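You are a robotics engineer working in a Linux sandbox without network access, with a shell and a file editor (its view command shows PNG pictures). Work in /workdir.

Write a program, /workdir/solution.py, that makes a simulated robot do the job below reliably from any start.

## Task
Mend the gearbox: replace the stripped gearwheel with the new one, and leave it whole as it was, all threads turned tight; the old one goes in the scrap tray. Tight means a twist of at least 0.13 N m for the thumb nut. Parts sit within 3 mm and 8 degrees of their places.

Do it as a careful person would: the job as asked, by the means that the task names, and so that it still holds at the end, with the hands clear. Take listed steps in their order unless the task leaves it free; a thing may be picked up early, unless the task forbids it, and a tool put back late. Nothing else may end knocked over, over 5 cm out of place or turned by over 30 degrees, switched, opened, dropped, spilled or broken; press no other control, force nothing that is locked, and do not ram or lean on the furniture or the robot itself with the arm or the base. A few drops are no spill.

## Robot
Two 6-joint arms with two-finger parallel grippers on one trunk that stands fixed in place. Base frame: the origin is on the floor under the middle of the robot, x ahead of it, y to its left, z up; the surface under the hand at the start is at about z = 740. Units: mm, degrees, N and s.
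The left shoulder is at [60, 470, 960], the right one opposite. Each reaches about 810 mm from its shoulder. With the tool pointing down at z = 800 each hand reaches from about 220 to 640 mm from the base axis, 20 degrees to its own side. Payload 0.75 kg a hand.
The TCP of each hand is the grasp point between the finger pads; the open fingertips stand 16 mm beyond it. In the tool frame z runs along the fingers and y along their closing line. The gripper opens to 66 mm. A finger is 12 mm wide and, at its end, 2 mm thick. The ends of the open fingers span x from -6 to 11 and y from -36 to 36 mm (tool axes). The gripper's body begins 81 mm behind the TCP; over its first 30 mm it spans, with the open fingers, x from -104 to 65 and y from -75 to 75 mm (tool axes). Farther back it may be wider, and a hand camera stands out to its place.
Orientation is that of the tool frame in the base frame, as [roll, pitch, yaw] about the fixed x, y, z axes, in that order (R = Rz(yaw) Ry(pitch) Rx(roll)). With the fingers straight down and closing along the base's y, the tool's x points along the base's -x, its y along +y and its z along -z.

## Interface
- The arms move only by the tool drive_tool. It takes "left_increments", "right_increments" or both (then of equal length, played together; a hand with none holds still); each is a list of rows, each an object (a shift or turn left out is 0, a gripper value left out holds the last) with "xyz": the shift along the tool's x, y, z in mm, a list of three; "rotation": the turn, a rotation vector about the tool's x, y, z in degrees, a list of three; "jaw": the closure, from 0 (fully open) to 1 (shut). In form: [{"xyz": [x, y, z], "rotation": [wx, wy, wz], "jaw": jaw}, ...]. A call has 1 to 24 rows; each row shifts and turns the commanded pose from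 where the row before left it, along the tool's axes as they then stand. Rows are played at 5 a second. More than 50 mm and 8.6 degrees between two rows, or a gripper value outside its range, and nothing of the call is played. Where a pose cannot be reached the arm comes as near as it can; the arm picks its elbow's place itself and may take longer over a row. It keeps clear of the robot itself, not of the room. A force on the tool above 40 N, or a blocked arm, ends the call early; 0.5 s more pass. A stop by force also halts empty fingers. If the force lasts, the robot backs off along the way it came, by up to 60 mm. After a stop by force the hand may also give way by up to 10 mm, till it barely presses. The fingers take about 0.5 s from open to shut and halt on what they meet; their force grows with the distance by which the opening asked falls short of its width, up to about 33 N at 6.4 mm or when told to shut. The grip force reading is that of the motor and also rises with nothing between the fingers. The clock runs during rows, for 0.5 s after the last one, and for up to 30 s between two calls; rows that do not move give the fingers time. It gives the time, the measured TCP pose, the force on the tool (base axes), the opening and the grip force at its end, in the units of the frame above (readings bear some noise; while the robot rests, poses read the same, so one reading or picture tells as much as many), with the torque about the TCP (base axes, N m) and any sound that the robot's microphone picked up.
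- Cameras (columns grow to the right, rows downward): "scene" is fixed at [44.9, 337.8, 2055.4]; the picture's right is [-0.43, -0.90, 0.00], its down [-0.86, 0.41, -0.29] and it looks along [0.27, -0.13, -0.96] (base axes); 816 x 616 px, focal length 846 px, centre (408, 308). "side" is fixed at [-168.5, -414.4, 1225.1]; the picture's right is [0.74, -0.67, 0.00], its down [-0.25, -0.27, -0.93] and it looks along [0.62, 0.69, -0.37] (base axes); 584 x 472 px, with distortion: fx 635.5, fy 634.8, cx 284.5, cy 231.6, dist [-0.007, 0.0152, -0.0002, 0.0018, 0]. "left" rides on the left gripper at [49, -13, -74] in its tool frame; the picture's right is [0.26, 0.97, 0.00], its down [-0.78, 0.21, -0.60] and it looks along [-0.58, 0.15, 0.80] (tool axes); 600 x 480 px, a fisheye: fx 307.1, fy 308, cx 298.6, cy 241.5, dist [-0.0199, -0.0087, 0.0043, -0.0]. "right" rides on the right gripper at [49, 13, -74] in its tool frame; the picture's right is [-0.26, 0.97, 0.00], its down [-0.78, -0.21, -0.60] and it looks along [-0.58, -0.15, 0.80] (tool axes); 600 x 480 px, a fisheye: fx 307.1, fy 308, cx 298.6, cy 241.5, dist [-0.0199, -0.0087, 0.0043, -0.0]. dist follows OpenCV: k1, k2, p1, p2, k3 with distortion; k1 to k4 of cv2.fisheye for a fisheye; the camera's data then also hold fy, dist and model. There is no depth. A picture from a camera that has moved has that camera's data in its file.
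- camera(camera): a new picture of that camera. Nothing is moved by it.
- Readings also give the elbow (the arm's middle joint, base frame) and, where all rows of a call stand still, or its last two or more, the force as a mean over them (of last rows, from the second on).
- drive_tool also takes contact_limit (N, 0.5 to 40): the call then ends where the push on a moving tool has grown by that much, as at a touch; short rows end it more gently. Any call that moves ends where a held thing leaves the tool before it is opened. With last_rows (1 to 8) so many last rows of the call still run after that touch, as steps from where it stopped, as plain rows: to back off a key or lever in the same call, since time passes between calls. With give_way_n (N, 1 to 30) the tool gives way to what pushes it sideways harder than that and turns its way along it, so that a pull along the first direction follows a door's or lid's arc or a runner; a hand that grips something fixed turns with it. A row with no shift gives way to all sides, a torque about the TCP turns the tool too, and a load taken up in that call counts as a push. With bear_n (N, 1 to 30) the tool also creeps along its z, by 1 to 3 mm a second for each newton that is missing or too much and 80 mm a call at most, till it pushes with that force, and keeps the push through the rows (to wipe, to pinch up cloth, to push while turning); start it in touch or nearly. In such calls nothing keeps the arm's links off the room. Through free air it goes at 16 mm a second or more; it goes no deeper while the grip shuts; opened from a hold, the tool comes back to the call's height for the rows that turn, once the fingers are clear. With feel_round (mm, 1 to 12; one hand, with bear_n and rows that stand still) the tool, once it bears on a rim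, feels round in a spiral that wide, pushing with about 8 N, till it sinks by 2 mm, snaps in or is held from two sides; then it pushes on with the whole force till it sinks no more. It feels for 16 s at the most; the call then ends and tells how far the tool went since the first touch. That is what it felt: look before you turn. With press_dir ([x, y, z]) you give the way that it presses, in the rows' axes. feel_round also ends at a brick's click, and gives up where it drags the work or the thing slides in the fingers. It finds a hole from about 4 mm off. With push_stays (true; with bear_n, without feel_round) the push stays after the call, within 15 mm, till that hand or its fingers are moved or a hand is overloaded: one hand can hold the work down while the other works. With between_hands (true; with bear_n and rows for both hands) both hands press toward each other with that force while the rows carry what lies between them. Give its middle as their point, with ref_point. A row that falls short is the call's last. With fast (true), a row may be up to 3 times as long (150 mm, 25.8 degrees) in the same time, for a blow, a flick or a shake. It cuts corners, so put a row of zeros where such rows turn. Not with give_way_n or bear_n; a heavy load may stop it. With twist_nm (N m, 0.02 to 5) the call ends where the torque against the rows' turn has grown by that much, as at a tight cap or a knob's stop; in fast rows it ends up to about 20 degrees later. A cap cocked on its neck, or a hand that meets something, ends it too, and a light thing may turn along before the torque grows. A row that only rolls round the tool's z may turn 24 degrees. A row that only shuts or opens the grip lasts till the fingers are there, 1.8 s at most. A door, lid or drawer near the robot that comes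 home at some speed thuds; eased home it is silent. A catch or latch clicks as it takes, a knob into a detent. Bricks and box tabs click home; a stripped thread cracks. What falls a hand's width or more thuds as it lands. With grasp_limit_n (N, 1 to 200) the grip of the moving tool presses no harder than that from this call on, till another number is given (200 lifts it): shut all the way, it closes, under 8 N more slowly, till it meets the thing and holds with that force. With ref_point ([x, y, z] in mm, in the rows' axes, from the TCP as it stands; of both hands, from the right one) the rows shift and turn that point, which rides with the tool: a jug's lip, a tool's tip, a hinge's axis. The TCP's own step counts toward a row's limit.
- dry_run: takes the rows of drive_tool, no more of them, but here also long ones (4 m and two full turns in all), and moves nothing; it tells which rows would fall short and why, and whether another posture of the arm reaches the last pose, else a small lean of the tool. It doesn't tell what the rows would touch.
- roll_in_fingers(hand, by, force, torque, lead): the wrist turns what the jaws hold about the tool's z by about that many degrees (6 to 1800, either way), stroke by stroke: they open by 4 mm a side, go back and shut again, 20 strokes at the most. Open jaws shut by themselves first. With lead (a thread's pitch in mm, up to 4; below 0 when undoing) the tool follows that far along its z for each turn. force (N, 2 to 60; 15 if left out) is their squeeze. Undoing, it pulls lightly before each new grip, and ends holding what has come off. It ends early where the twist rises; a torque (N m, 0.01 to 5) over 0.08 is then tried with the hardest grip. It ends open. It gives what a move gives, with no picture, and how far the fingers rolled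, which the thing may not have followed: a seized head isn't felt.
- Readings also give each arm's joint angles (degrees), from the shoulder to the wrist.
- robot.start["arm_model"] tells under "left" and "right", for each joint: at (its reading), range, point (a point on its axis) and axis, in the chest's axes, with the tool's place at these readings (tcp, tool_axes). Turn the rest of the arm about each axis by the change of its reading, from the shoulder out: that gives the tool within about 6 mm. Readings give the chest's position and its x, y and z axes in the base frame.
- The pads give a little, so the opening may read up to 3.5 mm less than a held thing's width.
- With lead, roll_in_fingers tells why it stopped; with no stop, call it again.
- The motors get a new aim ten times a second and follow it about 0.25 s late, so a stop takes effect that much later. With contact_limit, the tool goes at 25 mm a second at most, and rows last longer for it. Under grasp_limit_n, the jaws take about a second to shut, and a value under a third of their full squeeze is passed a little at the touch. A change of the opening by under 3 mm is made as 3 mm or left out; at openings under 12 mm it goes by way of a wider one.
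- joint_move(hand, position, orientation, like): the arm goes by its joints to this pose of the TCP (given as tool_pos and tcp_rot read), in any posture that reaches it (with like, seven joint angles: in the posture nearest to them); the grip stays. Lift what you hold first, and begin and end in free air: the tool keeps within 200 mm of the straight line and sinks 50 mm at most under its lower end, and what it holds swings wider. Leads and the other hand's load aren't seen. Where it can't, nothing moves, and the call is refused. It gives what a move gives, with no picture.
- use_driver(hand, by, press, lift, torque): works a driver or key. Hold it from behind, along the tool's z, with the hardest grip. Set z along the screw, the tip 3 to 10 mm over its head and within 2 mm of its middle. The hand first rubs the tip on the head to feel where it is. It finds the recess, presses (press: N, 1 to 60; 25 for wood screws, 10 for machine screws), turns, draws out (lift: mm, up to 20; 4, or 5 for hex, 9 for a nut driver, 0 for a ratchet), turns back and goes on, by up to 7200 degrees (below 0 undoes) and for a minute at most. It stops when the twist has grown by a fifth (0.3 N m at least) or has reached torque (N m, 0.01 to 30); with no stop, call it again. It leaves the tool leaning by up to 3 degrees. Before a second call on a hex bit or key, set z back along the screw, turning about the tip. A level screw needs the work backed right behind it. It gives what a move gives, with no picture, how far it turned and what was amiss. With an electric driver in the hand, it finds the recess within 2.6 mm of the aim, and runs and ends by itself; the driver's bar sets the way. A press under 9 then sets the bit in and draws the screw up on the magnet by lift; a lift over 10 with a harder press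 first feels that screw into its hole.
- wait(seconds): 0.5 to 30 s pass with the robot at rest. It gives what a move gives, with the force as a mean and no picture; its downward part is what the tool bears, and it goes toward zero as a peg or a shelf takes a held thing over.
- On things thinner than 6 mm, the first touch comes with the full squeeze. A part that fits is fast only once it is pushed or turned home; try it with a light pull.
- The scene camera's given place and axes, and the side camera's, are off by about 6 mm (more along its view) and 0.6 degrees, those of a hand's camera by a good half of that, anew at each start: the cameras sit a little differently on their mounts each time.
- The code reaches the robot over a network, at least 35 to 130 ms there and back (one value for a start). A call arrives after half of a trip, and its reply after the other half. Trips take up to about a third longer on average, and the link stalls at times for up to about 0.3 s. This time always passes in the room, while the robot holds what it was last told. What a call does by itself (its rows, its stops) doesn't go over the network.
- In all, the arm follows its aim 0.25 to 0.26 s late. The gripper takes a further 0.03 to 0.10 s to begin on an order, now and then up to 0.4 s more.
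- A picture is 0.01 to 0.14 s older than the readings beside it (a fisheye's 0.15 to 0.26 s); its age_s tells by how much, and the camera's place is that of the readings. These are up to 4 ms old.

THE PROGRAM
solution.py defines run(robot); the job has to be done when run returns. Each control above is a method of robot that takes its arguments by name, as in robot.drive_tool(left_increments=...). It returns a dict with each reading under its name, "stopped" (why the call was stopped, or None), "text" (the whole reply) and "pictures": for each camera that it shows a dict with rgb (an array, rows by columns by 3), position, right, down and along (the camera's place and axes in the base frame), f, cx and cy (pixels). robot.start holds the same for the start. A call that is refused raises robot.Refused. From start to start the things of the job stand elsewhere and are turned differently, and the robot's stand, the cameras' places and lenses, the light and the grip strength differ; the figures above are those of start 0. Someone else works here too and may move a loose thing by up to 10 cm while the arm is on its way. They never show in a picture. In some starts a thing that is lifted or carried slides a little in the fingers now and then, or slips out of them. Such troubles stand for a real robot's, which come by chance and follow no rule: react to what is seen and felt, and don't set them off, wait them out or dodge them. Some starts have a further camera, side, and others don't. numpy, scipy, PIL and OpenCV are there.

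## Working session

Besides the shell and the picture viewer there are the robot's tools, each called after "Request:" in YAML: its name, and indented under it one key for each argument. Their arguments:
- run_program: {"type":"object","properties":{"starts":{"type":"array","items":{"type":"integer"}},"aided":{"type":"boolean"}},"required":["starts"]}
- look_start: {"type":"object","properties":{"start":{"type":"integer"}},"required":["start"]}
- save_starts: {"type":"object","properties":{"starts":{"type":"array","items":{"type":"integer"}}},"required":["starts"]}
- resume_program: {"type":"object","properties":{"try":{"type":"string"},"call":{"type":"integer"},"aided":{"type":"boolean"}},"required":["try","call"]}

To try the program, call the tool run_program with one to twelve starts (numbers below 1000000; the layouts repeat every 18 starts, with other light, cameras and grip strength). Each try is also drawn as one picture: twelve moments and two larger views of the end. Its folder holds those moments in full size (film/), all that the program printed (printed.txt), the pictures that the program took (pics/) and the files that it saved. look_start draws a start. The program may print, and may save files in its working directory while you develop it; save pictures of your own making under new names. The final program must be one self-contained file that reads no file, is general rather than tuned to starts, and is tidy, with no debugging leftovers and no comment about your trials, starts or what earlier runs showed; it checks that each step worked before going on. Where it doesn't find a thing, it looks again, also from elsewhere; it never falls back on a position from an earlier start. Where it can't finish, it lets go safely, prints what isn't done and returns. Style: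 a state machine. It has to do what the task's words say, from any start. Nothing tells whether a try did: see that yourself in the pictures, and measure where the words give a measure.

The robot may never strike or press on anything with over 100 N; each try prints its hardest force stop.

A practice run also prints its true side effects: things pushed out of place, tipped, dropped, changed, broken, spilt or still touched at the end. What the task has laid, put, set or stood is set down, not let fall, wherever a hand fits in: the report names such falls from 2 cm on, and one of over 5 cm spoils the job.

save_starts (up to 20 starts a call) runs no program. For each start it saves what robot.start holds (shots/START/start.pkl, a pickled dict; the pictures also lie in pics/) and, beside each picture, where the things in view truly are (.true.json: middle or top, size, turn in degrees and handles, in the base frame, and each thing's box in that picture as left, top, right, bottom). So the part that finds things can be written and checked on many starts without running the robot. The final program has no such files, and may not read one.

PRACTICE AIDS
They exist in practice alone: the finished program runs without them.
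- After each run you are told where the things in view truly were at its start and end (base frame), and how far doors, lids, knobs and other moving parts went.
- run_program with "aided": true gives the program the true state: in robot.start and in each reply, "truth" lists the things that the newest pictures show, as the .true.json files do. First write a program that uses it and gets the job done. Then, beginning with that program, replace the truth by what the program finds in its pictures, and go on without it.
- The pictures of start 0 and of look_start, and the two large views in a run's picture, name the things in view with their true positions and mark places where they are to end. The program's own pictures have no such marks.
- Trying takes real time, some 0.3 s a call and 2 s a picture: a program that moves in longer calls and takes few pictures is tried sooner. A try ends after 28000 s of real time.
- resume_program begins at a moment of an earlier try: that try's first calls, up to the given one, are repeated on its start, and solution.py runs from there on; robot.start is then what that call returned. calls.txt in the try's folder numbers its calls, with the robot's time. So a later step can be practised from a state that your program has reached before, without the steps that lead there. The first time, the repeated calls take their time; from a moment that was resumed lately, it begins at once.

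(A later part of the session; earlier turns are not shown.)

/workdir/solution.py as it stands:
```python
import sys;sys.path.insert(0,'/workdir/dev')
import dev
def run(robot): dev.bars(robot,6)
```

```bash
cd /workdir/dev; mkdir -p old/v051wip; cp p[1-8]_*.py old/v051wip/; cp old/v050/p[1-8]_*.py .; python build.py; wc /workdir/solution.py; sed -n 1,420p /workdir/solution.py
```

```text
/workdir/solution.py 2034 lines
 2033 11759 95916 /workdir/solution.py
"""Mends the gearbox: nuts and bearing bar off, stripped gearwheel to the scrap tray, new one on, bar on, nuts tight.

The hand cameras measure everything relative to the fingers by fitting the parts' outlines to the pictures.
`Job` is the state machine; `Cell` knows what is where and handles parts; `Arm` steers one soft, sticky arm.
"""
import itertools
from collections import Counter
from contextlib import suppress
from dataclasses import dataclass, replace
from enum import Enum

import cv2
import numpy as np
from scipy.spatial.transform import Rotation

# ------------------------------------------------------------------ geometry


def frame(R=None, p=(0, 0, 0)):
    M = np.eye(4)
    if R is not None:
        M[:3, :3] = R
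    M[:3, 3] = p
    return M


def turn(v):
    """Rotation matrix of a rotation vector in degrees."""
    return cv2.Rodrigues(np.radians(np.asarray(v, float)))[0]


def turn_of(R):
    return Rotation.from_matrix(R).as_rotvec(degrees=True)


def rot_z(angle):
    return turn((0, 0, angle))


def shift(x=0.0, y=0.0, z=0.0):
    return frame(p=(x, y, z))


def twist(x):
    return frame(turn(x[3:]), x[:3])


def inv(M):
    return frame(M[:3, :3].T, -M[:3, :3].T @ M[:3, 3])


def apply(M, P):
    return np.asarray(P, float) @ M[:3, :3].T + M[:3, 3]


def gap(A, B):
    """Shift and turn, in base axes, that lead from pose A to pose B."""
    return np.r_[B[:3, 3] - A[:3, 3], turn_of(B[:3, :3] @ A[:3, :3].T)]


def moved(M, d):
    return frame(turn(d[3:]) @ M[:3, :3], M[:3, 3] + d[:3])


def raised(M, height):
    return shift(z=height) @ M


def norm(v):
    return float(np.linalg.norm(v))


def unit(v):
    return np.asarray(v, float) / max(norm(v), 1e-9)


def wrap(angle, period=360.0):
    return (angle + period / 2) % period - period / 2


def heading(v):
    return float(np.degrees(np.arctan2(v[1], v[0])))


def tilt_of(M):
    """The angle of a frame's z from straight up."""
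    return float(np.degrees(np.arccos(np.clip(M[2, 2], -1, 1))))


def lean_of(M):
    """The angle of a frame's z from straight down."""
    return 180 - tilt_of(M)


def pointing_down(yaw):
    """Fingers straight down; at yaw 0 they close along y and the camera is on the robot's side."""
    return rot_z(yaw) @ np.diag([-1.0, 1.0, -1.0])


def yaw_of(tool):
    return heading(tool[:3, 1]) - 90


def turned_like(M, other):
    """The pose of a thing that looks the same from both ends, with its x toward that of another pose."""
    return M @ frame(rot_z(180 * (M[:3, 0] @ other[:3, 0] < 0)))


def levelled(M, height=None):
    return frame(rot_z(heading(M[:3, 0])), (M[0, 3], M[1, 3], M[2, 3] if height is None else height))


# ------------------------------------------------------------------ pictures


class Picture:
    """One camera image with its lens model; `pose` is the camera in the frame of the caller."""

    def __init__(self, data):
        self.rgb = np.ascontiguousarray(data["rgb"])
        self.height, self.width = self.rgb.shape[:2]
        self.focal = np.array([data["f"], data.get("fy", data["f"])], float)
        self.centre = np.array([data["cx"], data["cy"]], float)
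        self.fisheye = data.get("model") == "fisheye"
        self.dist = np.asarray(data["dist"], float) if "dist" in data else np.zeros(5)
        u, _, v = np.linalg.svd(np.stack([data["right"], data["down"], data["along"]], 1))
        self.pose = frame(u @ v, data["position"])
        self.soft = cv2.GaussianBlur(np.sqrt(self.rgb.astype(np.float32) / 255), (0, 0), 0.7)
        self.blocked = np.zeros((self.height, self.width), bool)
        if self.fisheye:
            rows, cols = np.mgrid[:self.height, :self.width]
            self.blocked = np.hypot(cols - self.centre[0], rows - self.centre[1]) > 1.03 * self.focal[0]
        self._edge_maps = None

    def pixels(self, X):
        """Pixels of points given in the camera's frame."""
        k = self.dist
        if self.fisheye:
            r = np.hypot(X[..., 0], X[..., 1]) + 1e-9
            t = np.arctan2(r, X[..., 2])
            t2 = np.minimum(t * t, 2.5)
            xy = X[..., :2] * (t * (1 + t2 * (k[0] + t2 * (k[1] + t2 * (k[2] + t2 * k[3])))) / r)[..., None]
        else:
            z = np.maximum(X[..., 2], 1.0)
            x, y = X[..., 0] / z, X[..., 1] / z
            r2 = np.minimum(x * x + y * y, 1.0)
            s = 1 + r2 * (k[0] + r2 * (k[1] + r2 * k[4]))
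            xy = np.stack([x * s + 2 * k[2] * x * y + k[3] * (r2 + 2 * x * x),
                           y * s + k[2] * (r2 + 2 * y * y) + 2 * k[3] * x * y], -1)
        return xy * self.focal + self.centre

    def project(self, P):
        return self.pixels(apply(inv(self.pose), P))

    def inside(self, u, margin=3):
        return (u[..., 0] > margin) & (u[..., 0] < self.width - 1 - margin) \
            & (u[..., 1] > margin) & (u[..., 1] < self.height - 1 - margin)

    def shows(self, u):
        ok = self.inside(u)
        ok[ok] = ~self.blocked[u[ok][:, 1].astype(int), u[ok][:, 0].astype(int)]
        return ok

    def edge_maps(self):
        """Softened edge strength for eight directions of the edge's normal."""
        if self._edge_maps is None:
            gx, gy = cv2.Sobel(self.soft, cv2.CV_32F, 1, 0) / 8, cv2.Sobel(self.soft, cv2.CV_32F, 0, 1) / 8
            maps = []
            for a in np.arange(8) * np.pi / 8:
                g = np.linalg.norm(gx * float(np.cos(a)) + gy * float(np.sin(a)), axis=2)
                g = cv2.GaussianBlur(cv2.dilate(np.minimum(g / 0.06, 1), np.ones((3, 3))), (0, 0), 1.2)
                g[self.blocked] = 0.25
                maps.append(g)
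            self._edge_maps = np.array(maps)
        return self._edge_maps


def edge_strengths(image, centres, normal, tooth):
    """The contrast across an edge at rows of places. For a toothed edge, `tooth` is its pitch in pixels.

    Coarse teeth are found by the ripple that they make along the edge, which is strongest on the pitch circle.
    """
    def sample(rows, along, across):
        shifts = (normal[rows, ::-1] * (1, -1) * along + normal[rows] * across) * np.maximum(tooth[rows, None], 3)
        q = (centres[rows] + shifts[:, None]).astype(np.float32)
        colours = cv2.remap(image, q[..., 0], q[..., 1], cv2.INTER_LINEAR, borderMode=cv2.BORDER_REPLICATE)
        return colours.reshape(*q.shape[:2], -1)

    g = np.zeros(centres.shape[:2])
    for rows, across, gain in ((tooth <= 3, 0.167, 0.2), ((tooth > 3) & (tooth <= 7), 0.38, 0.1)):
        if rows.any():
            contrast = sum(sample(rows, t, across) - sample(rows, t, -across) for t in np.arange(-2, 3) / 5)
            g[rows] = gain * np.linalg.norm(contrast, axis=2)
    rows = tooth > 7
    if rows.any():
        ripple = sum(sample(rows, t, across) * np.exp(2j * np.pi * t)
                     for t in np.arange(-3.5, 4) / 8 for across in (-0.2, 0, 0.2))
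        g[rows] = 0.15 * np.linalg.norm(ripple, axis=2)
    return g


def nearest_edges(image, u, normal, reach, tooth=0.0):
    """Distance along each normal to the likeliest edge, and that edge's strength."""
    steps = np.arange(-reach - 0.5, reach + 0.51, 0.5)
    g = edge_strengths(image, u[:, None] + steps[None, :, None] * normal[:, None], normal, tooth + np.zeros(len(u)))
    peak = (g[:, 1:-1] >= g[:, 2:]) & (g[:, 1:-1] > g[:, :-2])
    merit = np.where(peak, np.sqrt(g[:, 1:-1]) * np.exp(-0.5 * (steps[1:-1] / (0.7 * reach)) ** 2), 0)
    k, i = merit.argmax(1) + 1, np.arange(len(u))
    a, b, c = g[i, k - 1], g[i, k], g[i, k + 1]
    found = merit.max(1) > 0
    distance = steps[k] + 0.25 * (a - c) / np.minimum(a - 2 * b + c, -1e-9)
    return np.where(found, distance, 0), np.where(found, b, 0)


# ------------------------------------------------------------------ solids and their outlines


def line_points(a, b, weight, count):
    """Rows of point, tangent, weight and tooth pitch along a straight edge."""
    t = (np.arange(count) + 0.5) / count
    return np.c_[a + t[:, None] * (b - a), np.tile([*unit(b - a), weight, 0], (count, 1))]


class Solid:
    """An upright box (half = two half sides) or cylinder (half = radius).

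    Four weights tell how well its edges show: the near face's outline, that face's crease toward the eye, the far
    face's outline and the upright outline. With all of them 0 it only hides things. One without thickness is
    a mark on a face, and shows from above or, with `under`, from below.
    """

    def __init__(self, x, y, z0, z1, half, weights=(1.0, 0.5, 1.0, 1.0), tooth=0.0, under=False):
        self.at = np.array([x, y, 0.0])
        self.z0, self.z1, self.half, self.weights, self.under = z0, z1, half, weights, under
        self.round = np.isscalar(half)
        if self.round:
            a = np.linspace(0, 2 * np.pi, int(np.clip(4 * half, 12, 56)), endpoint=False)
            self.rim = np.c_[half * np.cos(a), half * np.sin(a), 0 * a, -np.sin(a), np.cos(a), 0 * a, 0 * a, 0 * a + tooth]
        else:
            corners = np.array([(1, 1, 0), (-1, 1, 0), (-1, -1, 0), (1, -1, 0)]) * (*half, 0)
            self.rim = np.vstack([line_points(a, b, 1.0, int(np.clip(norm(b - a) / 2, 6, 36)))
                                  for a, b in zip(corners, np.roll(corners, -1, 0))])
        self.rim[:, :3] += self.at

    def outline(self, eye):
        """Rows of point, tangent and weight of the edges that face the eye."""
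        face, crease, far_face, upright = self.weights
        thick, from_below = self.z1 > self.z0, eye[2] < (self.z0 + self.z1) / 2
        if not thick and from_below != self.under:
            return self.rim[:0]
        facing = np.cross(eye - self.rim[:, :3], self.rim[:, 3:6])[:, 2] > 0
        near, far = self.rim.copy(), self.rim[facing]
        near[:, 2], far[:, 2] = (self.z0, self.z1) if from_below else (self.z1, self.z0)
        near[:, 6], far[:, 6] = np.where(facing & thick, crease, face), far_face * thick
        parts = [near, far]
        e = (eye - self.at)[:2]
        if self.round:
            turns = np.arctan2(e[1], e[0]) + np.array([1, -1]) * np.arccos(min(1.0, self.half / max(norm(e), 1e-6)))
            feet = self.half * np.c_[np.cos(turns), np.sin(turns)] if facing.any() else []
        else:
            feet = [c for c in np.array([(1, 1), (-1, 1), (-1, -1), (1, -1)]) * self.half
                    if ((e - c) * c > 0).sum() == 1]
        for x, y in feet if self.z1 - self.z0 > 4 else []:
            parts.append(line_points(self.at + (x, y, self.z0), self.at + (x, y, self.z1), upright,
                                     int((self.z1 - self.z0) / 2)))
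        rows = np.vstack(parts)
        return rows[rows[:, 6] > 0]

    def distance(self, P):
        """How far points lie beside or above it."""
        d = P[:, :2] - self.at[:2]
        beside = np.linalg.norm(d, axis=1) - self.half if self.round else (np.abs(d) - self.half).max(1)
        return np.maximum(beside, P[:, 2] - self.z1)

    def hides(self, eye, P, skin=0.4):
        if self.z1 - self.z0 <= 2 * skin:
            return np.zeros(len(P), bool)
        D = P - eye
        D = np.where(np.abs(D) < 1e-9, 1e-9, D)
        e = eye - self.at
        a, b = (self.z0 + skin - e[2]) / D[:, 2], (self.z1 - skin - e[2]) / D[:, 2]
        enter, leave = np.minimum(a, b), np.maximum(a, b)
        if self.round:
            aa, bb = (D[:, :2] ** 2).sum(1), D[:, :2] @ e[:2]
            root = bb * bb - aa * (e[:2] @ e[:2] - (self.half - skin) ** 2)
            span = np.sqrt(np.maximum(root, 0))
            enter = np.maximum(enter, (-bb - span) / aa)
            leave = np.where(root > 0, np.minimum(leave, (-bb + span) / aa), -1)
        else:
            for i in (0, 1):
                a, b = (skin - self.half[i] - e[i]) / D[:, i], (self.half[i] - skin - e[i]) / D[:, i]
                enter, leave = np.maximum(enter, np.minimum(a, b)), np.minimum(leave, np.maximum(a, b))
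        return (enter < leave) & (enter < 1) & (leave > 0)


def seen_outline(picture, solids, pose, others=()):
    """The outline points of a body that neither it nor the other (solids, pose) bodies hide."""
    eye = (inv(pose) @ picture.pose)[:3, 3]
    rows = np.vstack([solid.outline(eye) for solid in solids])
    keep = np.ones(len(rows), bool)
    for body, place, skin in [(solids, pose, 0.4)] + [(s, p, -1.0) for s, p in others]:
        there = inv(place) @ pose
        P, e = apply(there, rows[:, :3]), apply(there, eye)
        for solid in body:
            keep &= ~solid.hides(e, P, skin)
    return rows[keep]


def outline_pixels(picture, rows, pose):
    M = inv(picture.pose) @ pose
    u = picture.pixels(apply(M, rows[:, :3]))
    t = picture.pixels(apply(M, rows[:, :3] + 0.2 * rows[:, 3:6])) - u
    length = np.linalg.norm(t, axis=1) + 1e-12
    return u, t[:, ::-1] * (1, -1) / length[:, None], rows[:, 7] * length / 0.2


def edge_jacobian(picture, rows, pose, u, normal):
    M = inv(picture.pose) @ pose
    return np.stack([((picture.pixels(apply(M @ twist(e * 0.01), rows[:, :3])) - u) * normal).sum(1) / 0.01
                     for e in np.eye(6)], 1)


def refine(picture, solids, pose, prior, spread, others=(), reaches=(7, 5, 3.5, 2.5, 2, 2)):
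    """Pulls a body's outline onto the picture's edges. Gives its pose and the share that matches.

    `spread` (mm and degrees, in the body's axes) tells how far it may plausibly lie from `prior`.
    """
    hold = np.diag(1 / np.asarray(spread, float) ** 2)
    score = 0.0
    for reach in reaches:
        rows = seen_outline(picture, solids, pose, others)
        u, normal, tooth = outline_pixels(picture, rows, pose)
        ok = picture.shows(u)
        if ok.sum() < 12:
            return pose, 0.0
        rows, u, normal = rows[ok], u[ok], normal[ok]
        distance, strength = nearest_edges(picture.soft, u, normal, reach, tooth[ok])
        trust = rows[:, 6] * np.clip(strength / 0.04, 0, 1)
        J = edge_jacobian(picture, rows, pose, u, normal)
        back = inv(pose) @ prior
        back = np.r_[back[:3, 3], turn_of(back[:3, :3])]
        x = np.zeros(6)
        for _ in range(6):
            w = trust / (1 + ((distance - J @ x) / (0.25 * reach)) ** 2)
            x = np.linalg.solve(J.T @ (w[:, None] * J) + hold, J.T @ (w * distance) + hold @ back)
        pose = pose @ twist(x)
        score = (trust * np.exp(-0.5 * ((distance - J @ x) / 0.8) ** 2)).sum() / (rows[:, 6].sum() + 3)
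    return pose, float(score)


def slide(picture, solids, pose, radius, others=()):
    """Shifts a body across the view, by up to `radius` pixels, to where its outline meets most edges."""
    rows = seen_outline(picture, solids, pose, others)
    u, normal, _ = outline_pixels(picture, rows, pose)
    ok = picture.inside(u)
    if ok.sum() < 12:
        return 0.0, pose
    rows, u, normal = rows[ok], u[ok], normal[ok]
    maps = np.pad(picture.edge_maps(), ((0, 0), (radius, radius), (radius, radius)), constant_values=0.25)
    bins = np.round(np.arctan2(normal[:, 1], normal[:, 0]) / np.pi * 8).astype(int) % 8
    votes = np.zeros((2 * radius + 1, 2 * radius + 1), np.float32)
    for (x, y), k, w in zip(np.round(u).astype(int), bins, rows[:, 6]):
        votes += w * maps[k, y:y + 2 * radius + 1, x:x + 2 * radius + 1]
    row, col = np.unravel_index(votes.argmax(), votes.shape)
    X = apply(inv(picture.pose) @ pose, rows[:, :3])
    J = np.stack([(picture.pixels(X @ turn(e * 0.01).T) - u).ravel() / 0.01 for e in np.eye(3)], 1)
    swing = np.linalg.lstsq(J, np.tile((col - radius, row - radius), len(u)), rcond=None)[0]
    return votes.max() / rows[:, 6].sum(), picture.pose @ frame(turn(swing)) @ inv(picture.pose) @ pose


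def best_fit(fits):
    return max(fits, key=lambda fit: fit[1])


def locate(picture, solids, guess, spread, others=(), radius=0, yaws=(0,), heights=(0,), tries=3):
    """Best fit near a guess; with a radius, a coarse search comes first."""
    starts = []
    if radius:
        starts = [slide(picture, solids, guess @ frame(rot_z(yaw), (0, 0, dz)), radius, others)
                  for yaw in yaws for dz in heights]
        starts = [pose for _, pose in sorted(starts, key=lambda s: -s[0])[:tries]]
    return best_fit(refine(picture, solids, start, guess, spread, others) for start in [guess] + starts)


# ------------------------------------------------------------------ fingers

# Silhouette edges of a finger in tool axes, y counted outward from its gripping face:
# the tip, the edge away from the camera and the outer ridge.
FINGER_EDGES = np.array([[(6.3, 0.3, 16.4), (-1.2, 0.3, 16.0)],
                         [(-2.8, 0.5, 13.9), (-20.8, 5.3, -35.9)],
                         [(8.0, 2.6, 14.0), (16.0, 19.3, -24.7)]])
FINGER_SHAPE = np.array([(-30, 8, -62), (-2.1, 0.2, 16), (7.6, 1.2, 16.4), (16, 19, -24), (21, 26, -36),
                         (18, 46, -50), (0, 70, -75), (-30, 40, -70)], float)


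def on_finger(points, side, opening):
    return np.asarray(points, float) * (1, side, 1) + (0, side * opening / 2, 0)


def finger_outline(opening):
    return np.vstack([line_points(*on_finger(edge, side, opening), 1.0, count)
                      for side in (-1, 1) for edge, count in zip(FINGER_EDGES, (10, 22, 20))])


def mask_fingers(picture, mount, opening):
    mask = np.zeros((picture.height, picture.width), np.uint8)
    for side in (-1, 1):
        corners = on_finger(FINGER_SHAPE, side, opening)
        border = np.vstack([np.linspace(a, b, 8) for a, b in zip(corners, np.roll(corners, -1, 0))])
        cv2.fillPoly(mask, [np.round(picture.pixels(apply(inv(mount), border))).astype(np.int32)], 1)
    picture.blocked = picture.blocked | (cv2.dilate(mask, np.ones((7, 7))) > 0)


def fit_mount(views, mount):
    """The hand camera's true place on its gripper, from (picture, opening) views of the fingers."""
    shades = [np.minimum(picture.soft.max(2), 0.6) for picture, _ in views]
    outlines = [finger_outline(opening) for _, opening in views]
    grid = np.stack(np.meshgrid(*[np.arange(-10, 10.1, 1.0)] * 3), -1).reshape(-1, 1, 3)
    votes = 0
    for (picture, _), shade, rows in zip(views, shades, outlines):
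```

```bash
sed -n 420,960p /workdir/solution.py
```

```text
    for (picture, _), shade, rows in zip(views, shades, outlines):
        strength = np.hypot(cv2.Sobel(shade, cv2.CV_32F, 1, 0), cv2.Sobel(shade, cv2.CV_32F, 0, 1))
        strength = cv2.GaussianBlur(np.minimum(strength, 0.4), (0, 0), 1.5)
        u = picture.pixels(apply(inv(mount), rows[::2, :3] - grid)).astype(np.float32)
        votes = votes + cv2.remap(strength, u[..., 0], u[..., 1], cv2.INTER_LINEAR).sum(1)
    x = np.r_[grid[votes.argmax(), 0], 0, 0, 0]
    hold = np.diag(1 / np.array([3, 3, 3, 0.25, 0.25, 0.25]) ** 2)
    for reach in (4, 3, 2, 2):
        Js, ds, ws = [], [], []
        for (picture, _), shade, rows in zip(views, shades, outlines):
            picture.pose = moved(mount, x)
            u, normal, _ = outline_pixels(picture, rows, np.eye(4))
            distance, strength = nearest_edges(shade, u, normal, reach)
            Js.append(np.stack([((picture.pixels(apply(inv(moved(mount, x + e * 0.01)), rows[:, :3])) - u)
                                 * normal).sum(1) / 0.01 for e in np.eye(6)], 1))
            ds.append(distance)
            ws.append(np.clip(strength / 0.05, 0, 1))
        J, distance, trust = np.vstack(Js), np.concatenate(ds), np.concatenate(ws)
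        step = np.zeros(6)
        for _ in range(5):
            w = trust / (1 + ((distance - J @ step) / (0.25 * reach)) ** 2)
            step = np.linalg.solve(J.T @ (w[:, None] * J) + hold, J.T @ (w * distance) - hold @ x)
        x = x + step
    return moved(mount, x), float(np.mean(trust * (np.abs(distance - J @ step) < 1)))


# ------------------------------------------------------------------ arms

JOINTS = [0, 1, 3, 4, 5, 6]
ROLL_RANGE = 174.0
ROLL_RUN_UP = 1.5  # the roll sticks too hard for smaller steps, so it backs off first
FULL_OPENING = 66.0
EASY_SPAN = 575.0  # from shoulder to wrist; an arm that is stretched farther steers badly
# Degrees by which a joint's command must lead it before it moves down (first row) or up (second row).
BREAKAWAY = np.array([[-0.11, -1.85, -0.8, -0.17, -0.17, -0.15],
                      [0.11, -0.35, -0.25, 0.17, 0.17, 0.15]])
LANDING_SCATTER = np.array([0.07, 0.17, 0.17, 0.1, 0.14, 0.1])
ROLL_FRICTION = 0.05  # N m
OFFSET_SPREAD = np.array([0.3, 0.5, 0.5, 2.0, 2.0, 0.1])
TOLERANCE = np.array([0.6, 0.6, 1.4, 0.8, 0.8])


class Trouble(Exception):
    """A step has not worked. `go_back` names an earlier one that has to be done again."""

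    def __init__(self, message, go_back=None):
        super().__init__(message)
        self.go_back = go_back


def row_step(row):
    return frame(turn(row.get("rotation", (0, 0, 0))), row.get("xyz", (0, 0, 0)))


def rows_through(aim, poses):
    """The fewest rows of drive_tool that lead from an aim through some poses, rounded as the robot rounds them."""
    rows = []
    for pose in poses:
        start, d = aim, gap(aim, pose)
        count = int(max(norm(d[:3]) / 48, norm(d[3:]) / 8.4)) + 1
        for k in range(1, count + 1):
            step = inv(aim) @ moved(start, d * k / count)
            rows.append({"xyz": step[:3, 3].round(1).tolist(), "rotation": turn_of(step[:3, :3]).round(2).tolist()})
            aim = aim @ row_step(rows[-1])
    return rows


def jaw_for(opening):
    return float(np.clip(1 - opening / FULL_OPENING, 0, 1))


def designed_mount(side):
    """The hand camera in its tool's frame."""
    mirror = 1 if side == "left" else -1
    along, right = unit((-0.5765, 0.153 * mirror, 0.8025)), np.array((0.2565 * mirror, 0.9665, 0))
    right = unit(right - along * (right @ along))
    return frame(np.stack([right, np.cross(along, right), along], 1), (48.3, -12.85 * mirror, -74.05))


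class Arm:
    """One arm. Its joints are soft and stick, so it is steered joint by joint around their friction."""

    def __init__(self, robot, side):
        self.robot, self.side = robot, side
        model = robot.start["arm_model"][side]
        chest = np.array(robot.start["chest position"], float)
        self.zero = np.array(model["at"], float)[JOINTS]
        self.points = np.array(model["point"], float)[JOINTS] + chest
        self.axes = np.array([unit(a) for a in np.array(model["axis"], float)[JOINTS]])
        self.tool = frame(Rotation.from_matrix(np.array(model["tool_axes"]).T).as_matrix(), chest + model["tcp"])
        self.shoulder = self.points[1]
        self.hand_length = (self.tool[:3, 3] - self.points[4]) @ self.tool[:3, 2]
        self.clockwise = np.sign(self.axes[5] @ self.tool[:3, 2])
        self.mount = designed_mount(side)
        self.breakaway = BREAKAWAY.copy()
        self.offsets = np.zeros(6)
        self.roll_known = False
        self.roll_samples = [(2.0, 0.28)]
        self.load = None
        self.take(robot.start)
        self.aim = self.read

    def take(self, reply):
        key = self.side + "_"
        self.reply = reply
        self.read = frame(Rotation.from_euler("xyz", reply[key + "tcp_rot"], degrees=True).as_matrix(),
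                          reply[key + "tool_pos"])
        self.joints = self.solve(self.read, np.array(reply[key + "joint angles"], float)[JOINTS])
        self.opening = float(reply[key + "gripper_width"])
        self.torque = float(np.array(reply[key + "moment"]) @ -self.read[:3, 2])

    def forward(self, q):
        """The tool's pose at these joint angles, and its Jacobian."""
        M, axes, points = np.eye(4), [], []
        for axis, point, angle in zip(self.axes, self.points, q - self.zero):
            axes.append(M[:3, :3] @ axis)
            points.append(apply(M, point))
            R = turn(axis * angle)
            M = M @ frame(R, point - R @ point)
        M = M @ self.tool
        axes = np.array(axes)
        return M, np.vstack([np.radians(np.cross(axes, M[:3, 3] - np.array(points))).T, axes.T])

    def solve(self, goal, q):
        q = np.array(q, float)
        for _ in range(40):
            M, J = self.forward(q)
            d = gap(M, goal)
            if np.abs(d).max() < 0.01:
                break
            step = np.linalg.solve(J.T @ J + 0.003 * np.eye(6), J.T @ d)
            q += step * min(1.0, 15 / np.abs(step).max())
            q[2] = max(q[2], 6.0)
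        return q

    def posture(self, goal):
        """Joint readings for a true pose of the tool."""
        q = self.solve(goal, self.joints + self.offsets) - self.offsets
        q[5] = np.clip(wrap(q[5]), -ROLL_RANGE, ROLL_RANGE)
        return q

    @property
    def pose(self):
        """Where the tool truly is, as far as the pictures have told."""
        return self.forward(self.joints + self.offsets)[0]

    def correct(self, seen):
        """Sets the joints' offsets so that the tool has the height and the lean at which it was seen."""
        for _ in range(3):
            M, J = self.forward(self.joints + self.offsets)
            K = J[2:5] * OFFSET_SPREAD
            self.offsets += OFFSET_SPREAD * (K.T @ np.linalg.solve(K @ K.T, gap(M, seen)[2:5]))

    def reach(self, point):
        return norm((np.asarray(point) - self.shoulder)[:2])

    def bearing(self, point):
        return heading(np.asarray(point) - self.shoulder)

    def span(self, pose):
        return norm(apply(pose, (0, 0, -self.hand_length)) - self.shoulder)

    def sync(self):
        """Gives the arm a fresh command where it stands, so that its aim is known."""
        aim = self.command(self.joints, 0)
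        position, angles = aim[:3, 3].round(1), Rotation.from_matrix(aim[:3, :3]).as_euler("xyz", degrees=True).round(1)
        self.aim = frame(Rotation.from_euler("xyz", angles, degrees=True).as_matrix(), position)
        self.take(self.robot.joint_move(hand=self.side, position=position.tolist(), orientation=angles.tolist(),
                                        like=np.insert(self.joints, 2, 0.0).tolist()))

    def drive(self, rows, **options):
        for first in range(0, len(rows), 24):
            part = rows[first:first + 24]
            self.take(self.robot.drive_tool(**{self.side + "_increments": part}, **options))
            for row in part:
                self.aim = self.aim @ row_step(row)
            stopped = self.reply["stopped"]
            if stopped:
                self.sync()
                raise Trouble(f"the {self.side} arm was stopped: {stopped}")

    def command(self, q, way):
        """The aim that holds the joints at q, each about to move down (way -1), up (1) or neither (0)."""
        lead = self.breakaway.mean(0) + way * np.diff(self.breakaway, axis=0)[0] / 2
        lead[1] *= max(0.5, self.reach(self.forward(q)[0][:3, 3]) / 500)
        return self.forward(q + lead)[0]

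    def path(self, start, q, step):
        """Joint angles along the straight way from one posture to another."""
        A, B = self.forward(start)[0], self.forward(q)[0]
        change = q - start
        roll = (change[5] - change[0]) * self.axes[0, 2]
        swing = turn_of(B[:3, :3] @ (A[:3, :3] @ rot_z(roll)).T)
        way = B[:3, 3] - A[:3, 3]
        count = int(max(1, np.ceil(norm(way) / step), np.ceil((abs(roll) + norm(swing)) / 7)))
        postures = [start]
        for t in np.arange(1, count) / count:
            postures.append(self.solve(frame(turn(swing * t) @ A[:3, :3] @ rot_z(roll * t), A[:3, 3] + way * t),
                                       postures[-1]))
        return postures + [q]

    def go(self, q, step=30.0, opening=None, learn=True, run_up=False, start=None):
        """Leads each joint past its friction to q, then eases the command so that nothing creeps.

        The way begins where the arm stands or, so as to keep up a pull, at the posture `start`.
        """
        before = self.joints if start is None else start
        postures = self.path(before, q, step)
        ways = np.clip(np.diff(postures, axis=0) / 0.02, -1, 1)
        aims = [self.command(p, way) for p, way in zip(postures[1:], ways)]
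        if len(ways) > 1:
            aims.insert(0, self.command(before, ways[0]))
        if run_up and 0.02 < abs(q[5] - before[5]) < ROLL_RUN_UP:
            aims.insert(0, self.command(before - ROLL_RUN_UP * np.sign(q - before) * (0, 0, 0, 0, 0, 1), 0))
        aims += [aims[-1], aims[-1], self.command(q, 0)]
        rows = rows_through(self.aim, aims)
        if opening is not None:
            rows[0]["jaw"] = jaw_for(opening)
        self.drive(rows)
        if learn and np.abs(q - before)[:5].max() < 4:
            for j in np.flatnonzero(np.abs(ways[-1][:5]) == 1):
                self.breakaway[int(ways[-1][j] > 0), j] += np.clip(0.35 * (q - self.joints)[j], -0.15, 0.15)

    def move(self, goal, **options):
        self.go(self.posture(goal), **options)

    def settle(self, goal, loose=1.0, tries=6, drift=(0, 0, 0), yaw=3.0):
        """Trims the pose with as few joints as will do, since every joint that moves lands a little off.

        Before a dip, `drift` is the dip's sideways shift for each mm of height: an error along it does no harm.
        """
        weigh = np.eye(6)
        weigh[:2, 2] = -np.asarray(drift)[:2]
        weigh /= np.append(TOLERANCE, yaw)[:, None]
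        for attempt in range(tries + 1):
            d = weigh @ gap(self.pose, goal)
            if max(norm(d[:2]) / loose, abs(d[2]) / max(loose, 1), norm(d[3:5]) / 1.5, abs(d[5])) < 1.2:
                return True
            if attempt == tries:
                return False
            if np.abs(d).max() > 8:
                self.move(goal, step=10)
                continue
            J = weigh @ self.forward(self.joints + self.offsets)[1]
            choices = []
            for used in itertools.product((0, 1), repeat=6):
                K = J * used
                change = np.linalg.solve(K.T @ K + 0.05 * np.eye(6), K.T @ d)
                choices.append((norm(d - K @ change) ** 2 + norm(K * LANDING_SCATTER) ** 2, used, change))
            self.go(self.joints + min(choices[1:])[2], run_up=True)

    def drift(self, point):
        """How a point that rides with the tool moves for each mm that the shoulder alone raises it."""
        axis = rot_z(self.axes[0, 2] * (self.joints - self.zero)[0]) @ self.axes[1]
        way = np.cross(axis, point - self.shoulder)
        return way / way[2]

    def dip(self, depth):
        """Lowers the tool with the shoulder alone, so that no other joint adds its scatter."""
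        q = self.joints.copy()
        q[1] -= depth / self.forward(q)[1][2, 1]
        self.go(q, step=3.0, learn=False)

    def spin(self, angle, sink=0.0):
        """Rolls the tool about its own axis, clockwise as seen from the wrist.

        With `sink` at 1 the arm is on the point of sinking; with more it presses, by some 5 N for each 1 more.
        """
        count = int(abs(angle) / 21) + 1
        rows = rows_through(self.aim, [self.command(self.joints, np.array((0, -sink, 0, 0, 0, 0)))]) if sink else []
        self.drive(rows + [{"rotation": [0, 0, round(angle / count, 2)]}] * count + [{}])

    def felt_twist(self):
        """The torque on what the fingers have just turned.

        Its reading is noisy and the roll's lag behind its aim is not, so the readings serve to scale the lag.
        """
        lag = self.clockwise * (self.solve(self.aim, self.joints) - self.joints)[5]
        self.roll_samples.append((lag, self.torque))
        lags, torques = np.array(self.roll_samples).T
        return lag * (lags @ torques) / (lags @ lags) - ROLL_FRICTION

    def relax(self):
        self.drive(rows_through(self.aim, [self.command(self.joints, 0)]))

    def open(self, opening):
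        self.drive([{"jaw": jaw_for(opening)}, {}])

    def shut(self, force):
        self.drive([{"jaw": 1.0}, {}], grasp_limit_n=force)

    def picture(self):
        picture = Picture(self.robot.camera(camera=self.side)["pictures"][self.side])
        picture.pose = self.pose @ self.mount
        mask_fingers(picture, self.mount, self.opening)
        return picture

    def calibrate(self):
        """Measures how the camera sits on its mount, by the fingers at two openings."""
        views = []
        for opening in (30, FULL_OPENING):
            self.open(opening)
            self.drive([{}, {}])
            views.append((Picture(self.robot.camera(camera=self.side)["pictures"][self.side]), self.opening))
        self.mount, score = fit_mount(views, designed_mount(self.side))
        return score


# ------------------------------------------------------------------ the parts, in mm

TABLE_TOP, BOARD_TOP = 740.0, 749.0
STUD_X, STUD_TOP = 62.0, 101.0
PIN_X, PIN_TOP = 17.0, 83.5
PLATE_TOP = 48.35
GEAR_SEAT, BAR_SEAT, NUT_SEAT = 60.0, 77.0, 87.0
THREAD_LENGTH, THREAD_PITCH = 6.0, 1.0
UNSEEN = (0, 0, 0, 0)


def disc(x, y, z, radius, weight=1.0, under=False):
    return Solid(x, y, z, z, radius, (weight, 0, 0, 0), under=under)


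def nut_solids(x=0.0, z=0.0):
    return [Solid(x, 0, z + 4.7, z + 13.3, 13.15, (0, 0, 0.5, 0.5)),
            disc(x, 0, z + 14, 12.35, 1.5), disc(x, 0, z + 14, 3.2, 2)]


def bar_solids(z=0.0):
    return [Solid(0, 0, z, z + 10, (72.6, 10.6), (1, 0.4, 0.6, 1))] \
        + [disc(x, 0, z + 10, 2.55) for x in (-PIN_X, PIN_X)] + [disc(x, 0, z + 10, 3.3) for x in (-STUD_X, STUD_X)]


def gear_solids(x=0.0, z=0.0, weight=1.0):
    return [Solid(x, 0, z, z + 10.2, 24.9, (weight, 0.7 * weight, 0, 0), tooth=3.1),
            Solid(x, 0, z + 10.2, z + 16, 7.75, (0.5, 0.5, 0.5, 0)), disc(x, 0, z + 16, 2.3, 2 * weight)]


# What shows of a part only once it has fallen over.
NUT_COLLAR = Solid(0, 0, 0, 4, 6.9, (1, 0.7, 0.7, 0))
NUT_UNDERSIDE = [NUT_COLLAR, disc(0, 0, 4, 12.35, 1.5, True), disc(0, 0, 0, 3.3, 2, True)]
GEAR_UNDERSIDE = [Solid(0, 0, 0, 10.2, 24.9, (0, 0, 0.5, 0.5), tooth=3.1), disc(0, 0, 0, 2.3, 2, True)]


def gearbox_solids(gear, bar, nuts):
    """The gearbox about the middle of its foot, x toward the gearwheel; `nuts` maps a stud to its nut's rise."""
    solids = [Solid(0, 0, 0, 8.6, (78, 36), (1, 0.2, 1, 1)), Solid(0, 0, 46.7, PLATE_TOP, (71.57, 29.55), (1, 0.5, 0.5, 0)),
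              Solid(-PIN_X, 0, 50, 58, 22.0, (0.3, 0, 0, 0), tooth=3.1), Solid(-PIN_X, 0, 58, 71, 11, UNSEEN),
              Solid(-46, 0, 50, 58, 7.1, (0.3, 0, 0, 0), tooth=3.1),
              Solid(PIN_X, 0, PLATE_TOP, GEAR_SEAT, 5.87, (1, 0.5, 0.5, 0.5))]
    solids += [disc(i * 64.6, j * 22.3, PLATE_TOP, 3.2, 0.3) for i in (1, -1) for j in (1, -1)]
    for x in (-STUD_X, STUD_X):
        solids.append(Solid(x, 0, PLATE_TOP, BAR_SEAT, 5.22, (1, 1, 1, 1)))
        if x in nuts:
            solids += nut_solids(x, NUT_SEAT + nuts[x])
        else:
            solids += [Solid(x, 0, BAR_SEAT, STUD_TOP - 0.7, 2.92, (1, 0, 0, 1)), disc(x, 0, STUD_TOP, 2.0)]
    if gear:
        solids += gear_solids(PIN_X, GEAR_SEAT, 0.3)
    if bar:
        return solids + bar_solids(BAR_SEAT)[:3]
    for x in (-PIN_X, PIN_X):
        solids += [Solid(x, 0, GEAR_SEAT, PIN_TOP - 0.7, 2.3, (0, 0, 0, 1)), disc(x, 0, PIN_TOP, 1.47, 1.5)]
    return solids


# ------------------------------------------------------------------ finding things by colour and shape

EDGE_ON = 0.25  # a disc that is foreshortened to less than this would match any straight edge
BLUE, RED, YELLOW, WHITE, GLARE = (-1, 0, 1), (1, -1, 0), (0, 1, -1), (0, 0, 1), (0, 1, -0.3)


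@dataclass
class Look:
    """How a thing stands out from above: its size and height, a hue (weights of log colours) and how much."""
    half: object
    top: float
    hue: tuple
    contrast: float
    cell: float
    symmetry: float = 0.0
    glossy: bool = False

    def variants(self):
        """Where a glossy thing mirrors the light, it stands out by its glare instead of its hue."""
        return [self] + [replace(self, hue=GLARE)] * self.glossy

    def probes(self):
        """Pairs of points just inside and outside the outline."""
        rim = Solid(0, 0, 0, 0, self.half).rim
        rim = rim[np.linspace(0, len(rim) - 1, 36).astype(int)]
        outward = rim[:, [4, 3, 5]] * (1, -1, 0) * np.resize((1.3, 3.0), 36)[:, None] * self.cell
        return np.stack([rim[:, :3] - outward, rim[:, :3] + outward], 1)


BOARD_LOOK = Look((230, 120), 0, YELLOW, 0.25, 4.0, 180)
TRAY_LOOK = Look((50, 50), 20, RED, 0.4, 3.0, 90)
GEARBOX_LOOK = Look((49, 11), 87, BLUE, 0.35, 2.0, 180)
BAR_LOOK = Look((73, 11), 10, BLUE, 0.35, 2.0, 180)
NEW_GEAR_LOOK = Look(24.5, 9, WHITE, 0.3, 2.0)
OLD_GEAR_LOOK = Look(24.5, 9, YELLOW, 0.3, 2.0)
NUT_LOOK = Look(13.0, 11, YELLOW, 0.3, 1.5, glossy=True)


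def log_colours(picture, pixels):
    """Log colours at an array of pixels; NaN where the picture does not show them."""
    u = pixels.astype(np.float32)
    colours = np.log(cv2.remap(picture.soft, u[..., 0], u[..., 1], cv2.INTER_LINEAR) ** 2 + 0.03)
    colours[~picture.shows(u)] = np.nan
    return colours


def level_grid(centre, cells, cell, height):
    steps = np.arange(-cells, cells + 1) * cell
    x, y = np.meshgrid(centre[0] + steps, centre[1] + steps, indexing="ij")
    return np.stack([x, y, np.full_like(x, height)], -1)


def find_shapes(picture, look, centre, radius, floor, least=0.45):
    """(score, pose) of the places within `radius` where the thing may stand, the likeliest first."""
    probes = look.probes() / look.cell
    cells, border = int(radius / look.cell), int(np.linalg.norm(probes, axis=2).max()) + 2
    hue = log_colours(picture, picture.project(level_grid(centre, cells + border, look.cell, floor + look.top))) @ look.hue
    hue = (hue / look.contrast).astype(np.float32)
    size = 2 * cells + 1
    step = np.degrees(1.5 / border)
    yaws = np.arange(0, look.symmetry, step) if look.symmetry else np.zeros(1)
    best, best_yaw = np.zeros((size, size), np.float32), np.zeros((size, size))
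    for yaw in yaws:
        score = np.zeros_like(best)
        for (i, j, _), (k, m, _) in np.round(probes @ rot_z(yaw).T).astype(int) + border:
            contrast = hue[i:i + size, j:j + size] - hue[k:k + size, m:m + size]
            score += np.clip(cv2.patchNaNs(contrast, 0.2), -0.5, 1)
        score = cv2.GaussianBlur(score / len(probes), (0, 0), 0.8)
        best_yaw[score > best] = yaw
        best = np.maximum(best, score)
    places = level_grid(centre, cells, look.cell, floor)
    peaks = (best >= cv2.dilate(best, np.ones((15, 15)))) & (best > least) \
        & (np.linalg.norm(places[..., :2] - centre[:2], axis=2) < radius)
    found = [(float(best[i, j]), frame(rot_z(best_yaw[i, j]), places[i, j])) for i, j in np.argwhere(peaks)]
    return sorted(found, key=lambda f: -f[0])


def fallen_places(picture, look, centre, radius, floors):
    """Poses at which a part may have come to rest on one of some levels, flat or on its edge."""
    looks = look.variants()
    if not look.symmetry:
        looks.append(replace(look, half=(look.half, 8), top=look.half, symmetry=180))
    found = [(score - 0.1 * (shape is not look), raised(pose, shape.top - look.top)) for shape in looks for floor in floors
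             for score, pose in find_shapes(picture, shape, centre, radius, floor, 0.45)[:5]]
    return [pose for _, pose in sorted(found, key=lambda f: -f[0])]


def stands_out(picture, look, solid, pose):
    """The share of a solid's surroundings from which it differs by the part's hue."""
    u = picture.project(apply(pose, np.vstack([solid.rim[:, :3] + (0, 0, z) for z in (solid.z0, solid.z1)])))
    hull = cv2.convexHull(u.astype(np.float32))[:, 0]
    border = np.vstack([np.linspace(a, b, int(norm(b - a)) + 1) for a, b in zip(hull, np.roll(hull, -1, 0))])
    spokes = border - border.mean(0)
    inner, outer = (log_colours(picture, border[None] + step)[0] @ look.hue
                    for step in (-0.35 * spokes, 5 * spokes / np.linalg.norm(spokes, axis=1)[:, None]))
    contrast = (np.percentile(np.nan_to_num(inner, nan=-9), 70) - outer) / look.contrast
    return float(np.mean(np.nan_to_num(np.clip(contrast, 0, 1), nan=0.4)))


def any_way_up(picture, solids, boss, place):
    """Likely (pose, merit) pairs of a part that is seen at about this place, whichever way it is tilted.

    The two sides of a round part differ only by the `boss` on one of them, so that counts extra.
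    """
    def facing(pose):
        return unit(eye - pose[:3, 3]) @ pose[:3, 2]

    middle, free = np.array((0, 0, 7.0)), (10, 10, 10, 8, 8, 5)
    point, eye = apply(place, middle), picture.pose[:3, 3]
    rough, fits = [], []
    for tilt in (0, 20, 40, 65, 90, 115, 140, 160, 180) if boss else (0, 15, 30):
        for way in np.linspace(0, 360, int(14 * np.sin(np.radians(tilt))) + 1, endpoint=False):
            R = turn(rot_z(way) @ (tilt, 0, 0)) @ place[:3, :3]
            _, start = slide(picture, solids, frame(R, point - R @ middle), 14)
            rough.append(refine(picture, solids, start, start, free, (), (5, 3.5, 2.5, 2)))
    rough.sort(key=lambda fit: -fit[1])
    for side in (1, -1):
        for start in [pose for pose, _ in rough if side * facing(pose) > EDGE_ON][:4]:
            pose, merit = refine(picture, solids, start, start, free)
            if boss and side * (boss.z0 - middle[2]) > 0:
                merit += 0.7 * (refine(picture, [boss], pose, pose, [0.1] * 6, (), (2,))[1] - 0.25)
            if side * facing(pose) > EDGE_ON:
                fits.append((pose, merit + 0.05 * (abs(wrap(tilt_of(pose), 90)) < 8)))
    return fits


class FreeSpace:
    """A map of where the table is bare, kept up from pictures."""
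    CELL = 4.0

    def __init__(self, centre):
        self.grid = level_grid(centre, 44, self.CELL, TABLE_TOP)
        self.bare = np.zeros(self.grid.shape[:2], bool)
        self.barred = np.zeros_like(self.bare)

    def update(self, picture, hiding=()):
        """Takes over what the picture shows; `hiding` lists the (solids, pose) of things in front of the table."""
        colours = log_colours(picture, picture.project(self.grid))
        unseen = np.isnan(colours[..., 0])
        for solids, pose in hiding:
            eye, points = apply(inv(pose), picture.pose[:3, 3]), apply(inv(pose), self.grid.reshape(-1, 3))
            for solid in solids:
                unseen |= solid.hides(eye, points, -6.0).reshape(unseen.shape)
        usual = np.median(colours[~unseen], axis=0)
        colours[unseen] = usual
        colours = cv2.GaussianBlur(colours, (0, 0), 1.0)
        steep = np.abs(colours - cv2.GaussianBlur(colours, (0, 0), 1.5)).max(2) > 0.06
        odd = (np.ptp(colours - usual, axis=2) > 0.25) | (np.abs((colours - usual).mean(2)) > 1.0)
        shown = cv2.dilate(unseen.astype(np.uint8), np.ones((5, 5))) == 0
        self.bare[shown] = ~(steep | odd)[shown]

    def bar(self, point):
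        self.barred |= np.linalg.norm((self.grid - point)[..., :2], axis=2) < 30

    def radii(self):
        """For each point of the grid, how far around it the table is bare."""
        free = np.pad(self.bare & ~self.barred, 1).astype(np.uint8)
        return cv2.distanceTransform(free, cv2.DIST_L2, 5)[1:-1, 1:-1] * self.CELL


# ------------------------------------------------------------------ choosing a pose for the hand

PINCH = np.array([1.0, 0.0, 12.5])  # where the pads take a thing, in tool axes
LEANS = (0, 6, 12, 18, 24, 30)
STEEP_LEANS = (-18, -30, 36, -40, 44, 50)
LEAN_RANGE = (-42, 53)  # any farther, and the gripper's body meets the table
# The tilts at which a part may be left, each with a cost. Its edge and its back are stages in turning it over.
ON_TABLE = {tilt + side: abs(tilt) + 2 * side for tilt in range(-24, 25, 6) for side in (0, 180)} | {90: 150, -90: 150}
FLAT = {tilt + side: abs(tilt) for tilt in range(-60, 61, 6) for side in (0, 180)}
# Cross sections of a finger: z, then its extent in x and, outward from the gripping face, in y.
FINGER_SECTIONS = np.array([(-81, -30, 21, 8, 42), (-50, -26, 21, 7, 35), (-24, -17, 16, 4, 19), (16, -3, 8, 0, 3)])


def hand_points(opening):
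    """Points on the fingers, the gripper's body, its camera and the wrist."""
```

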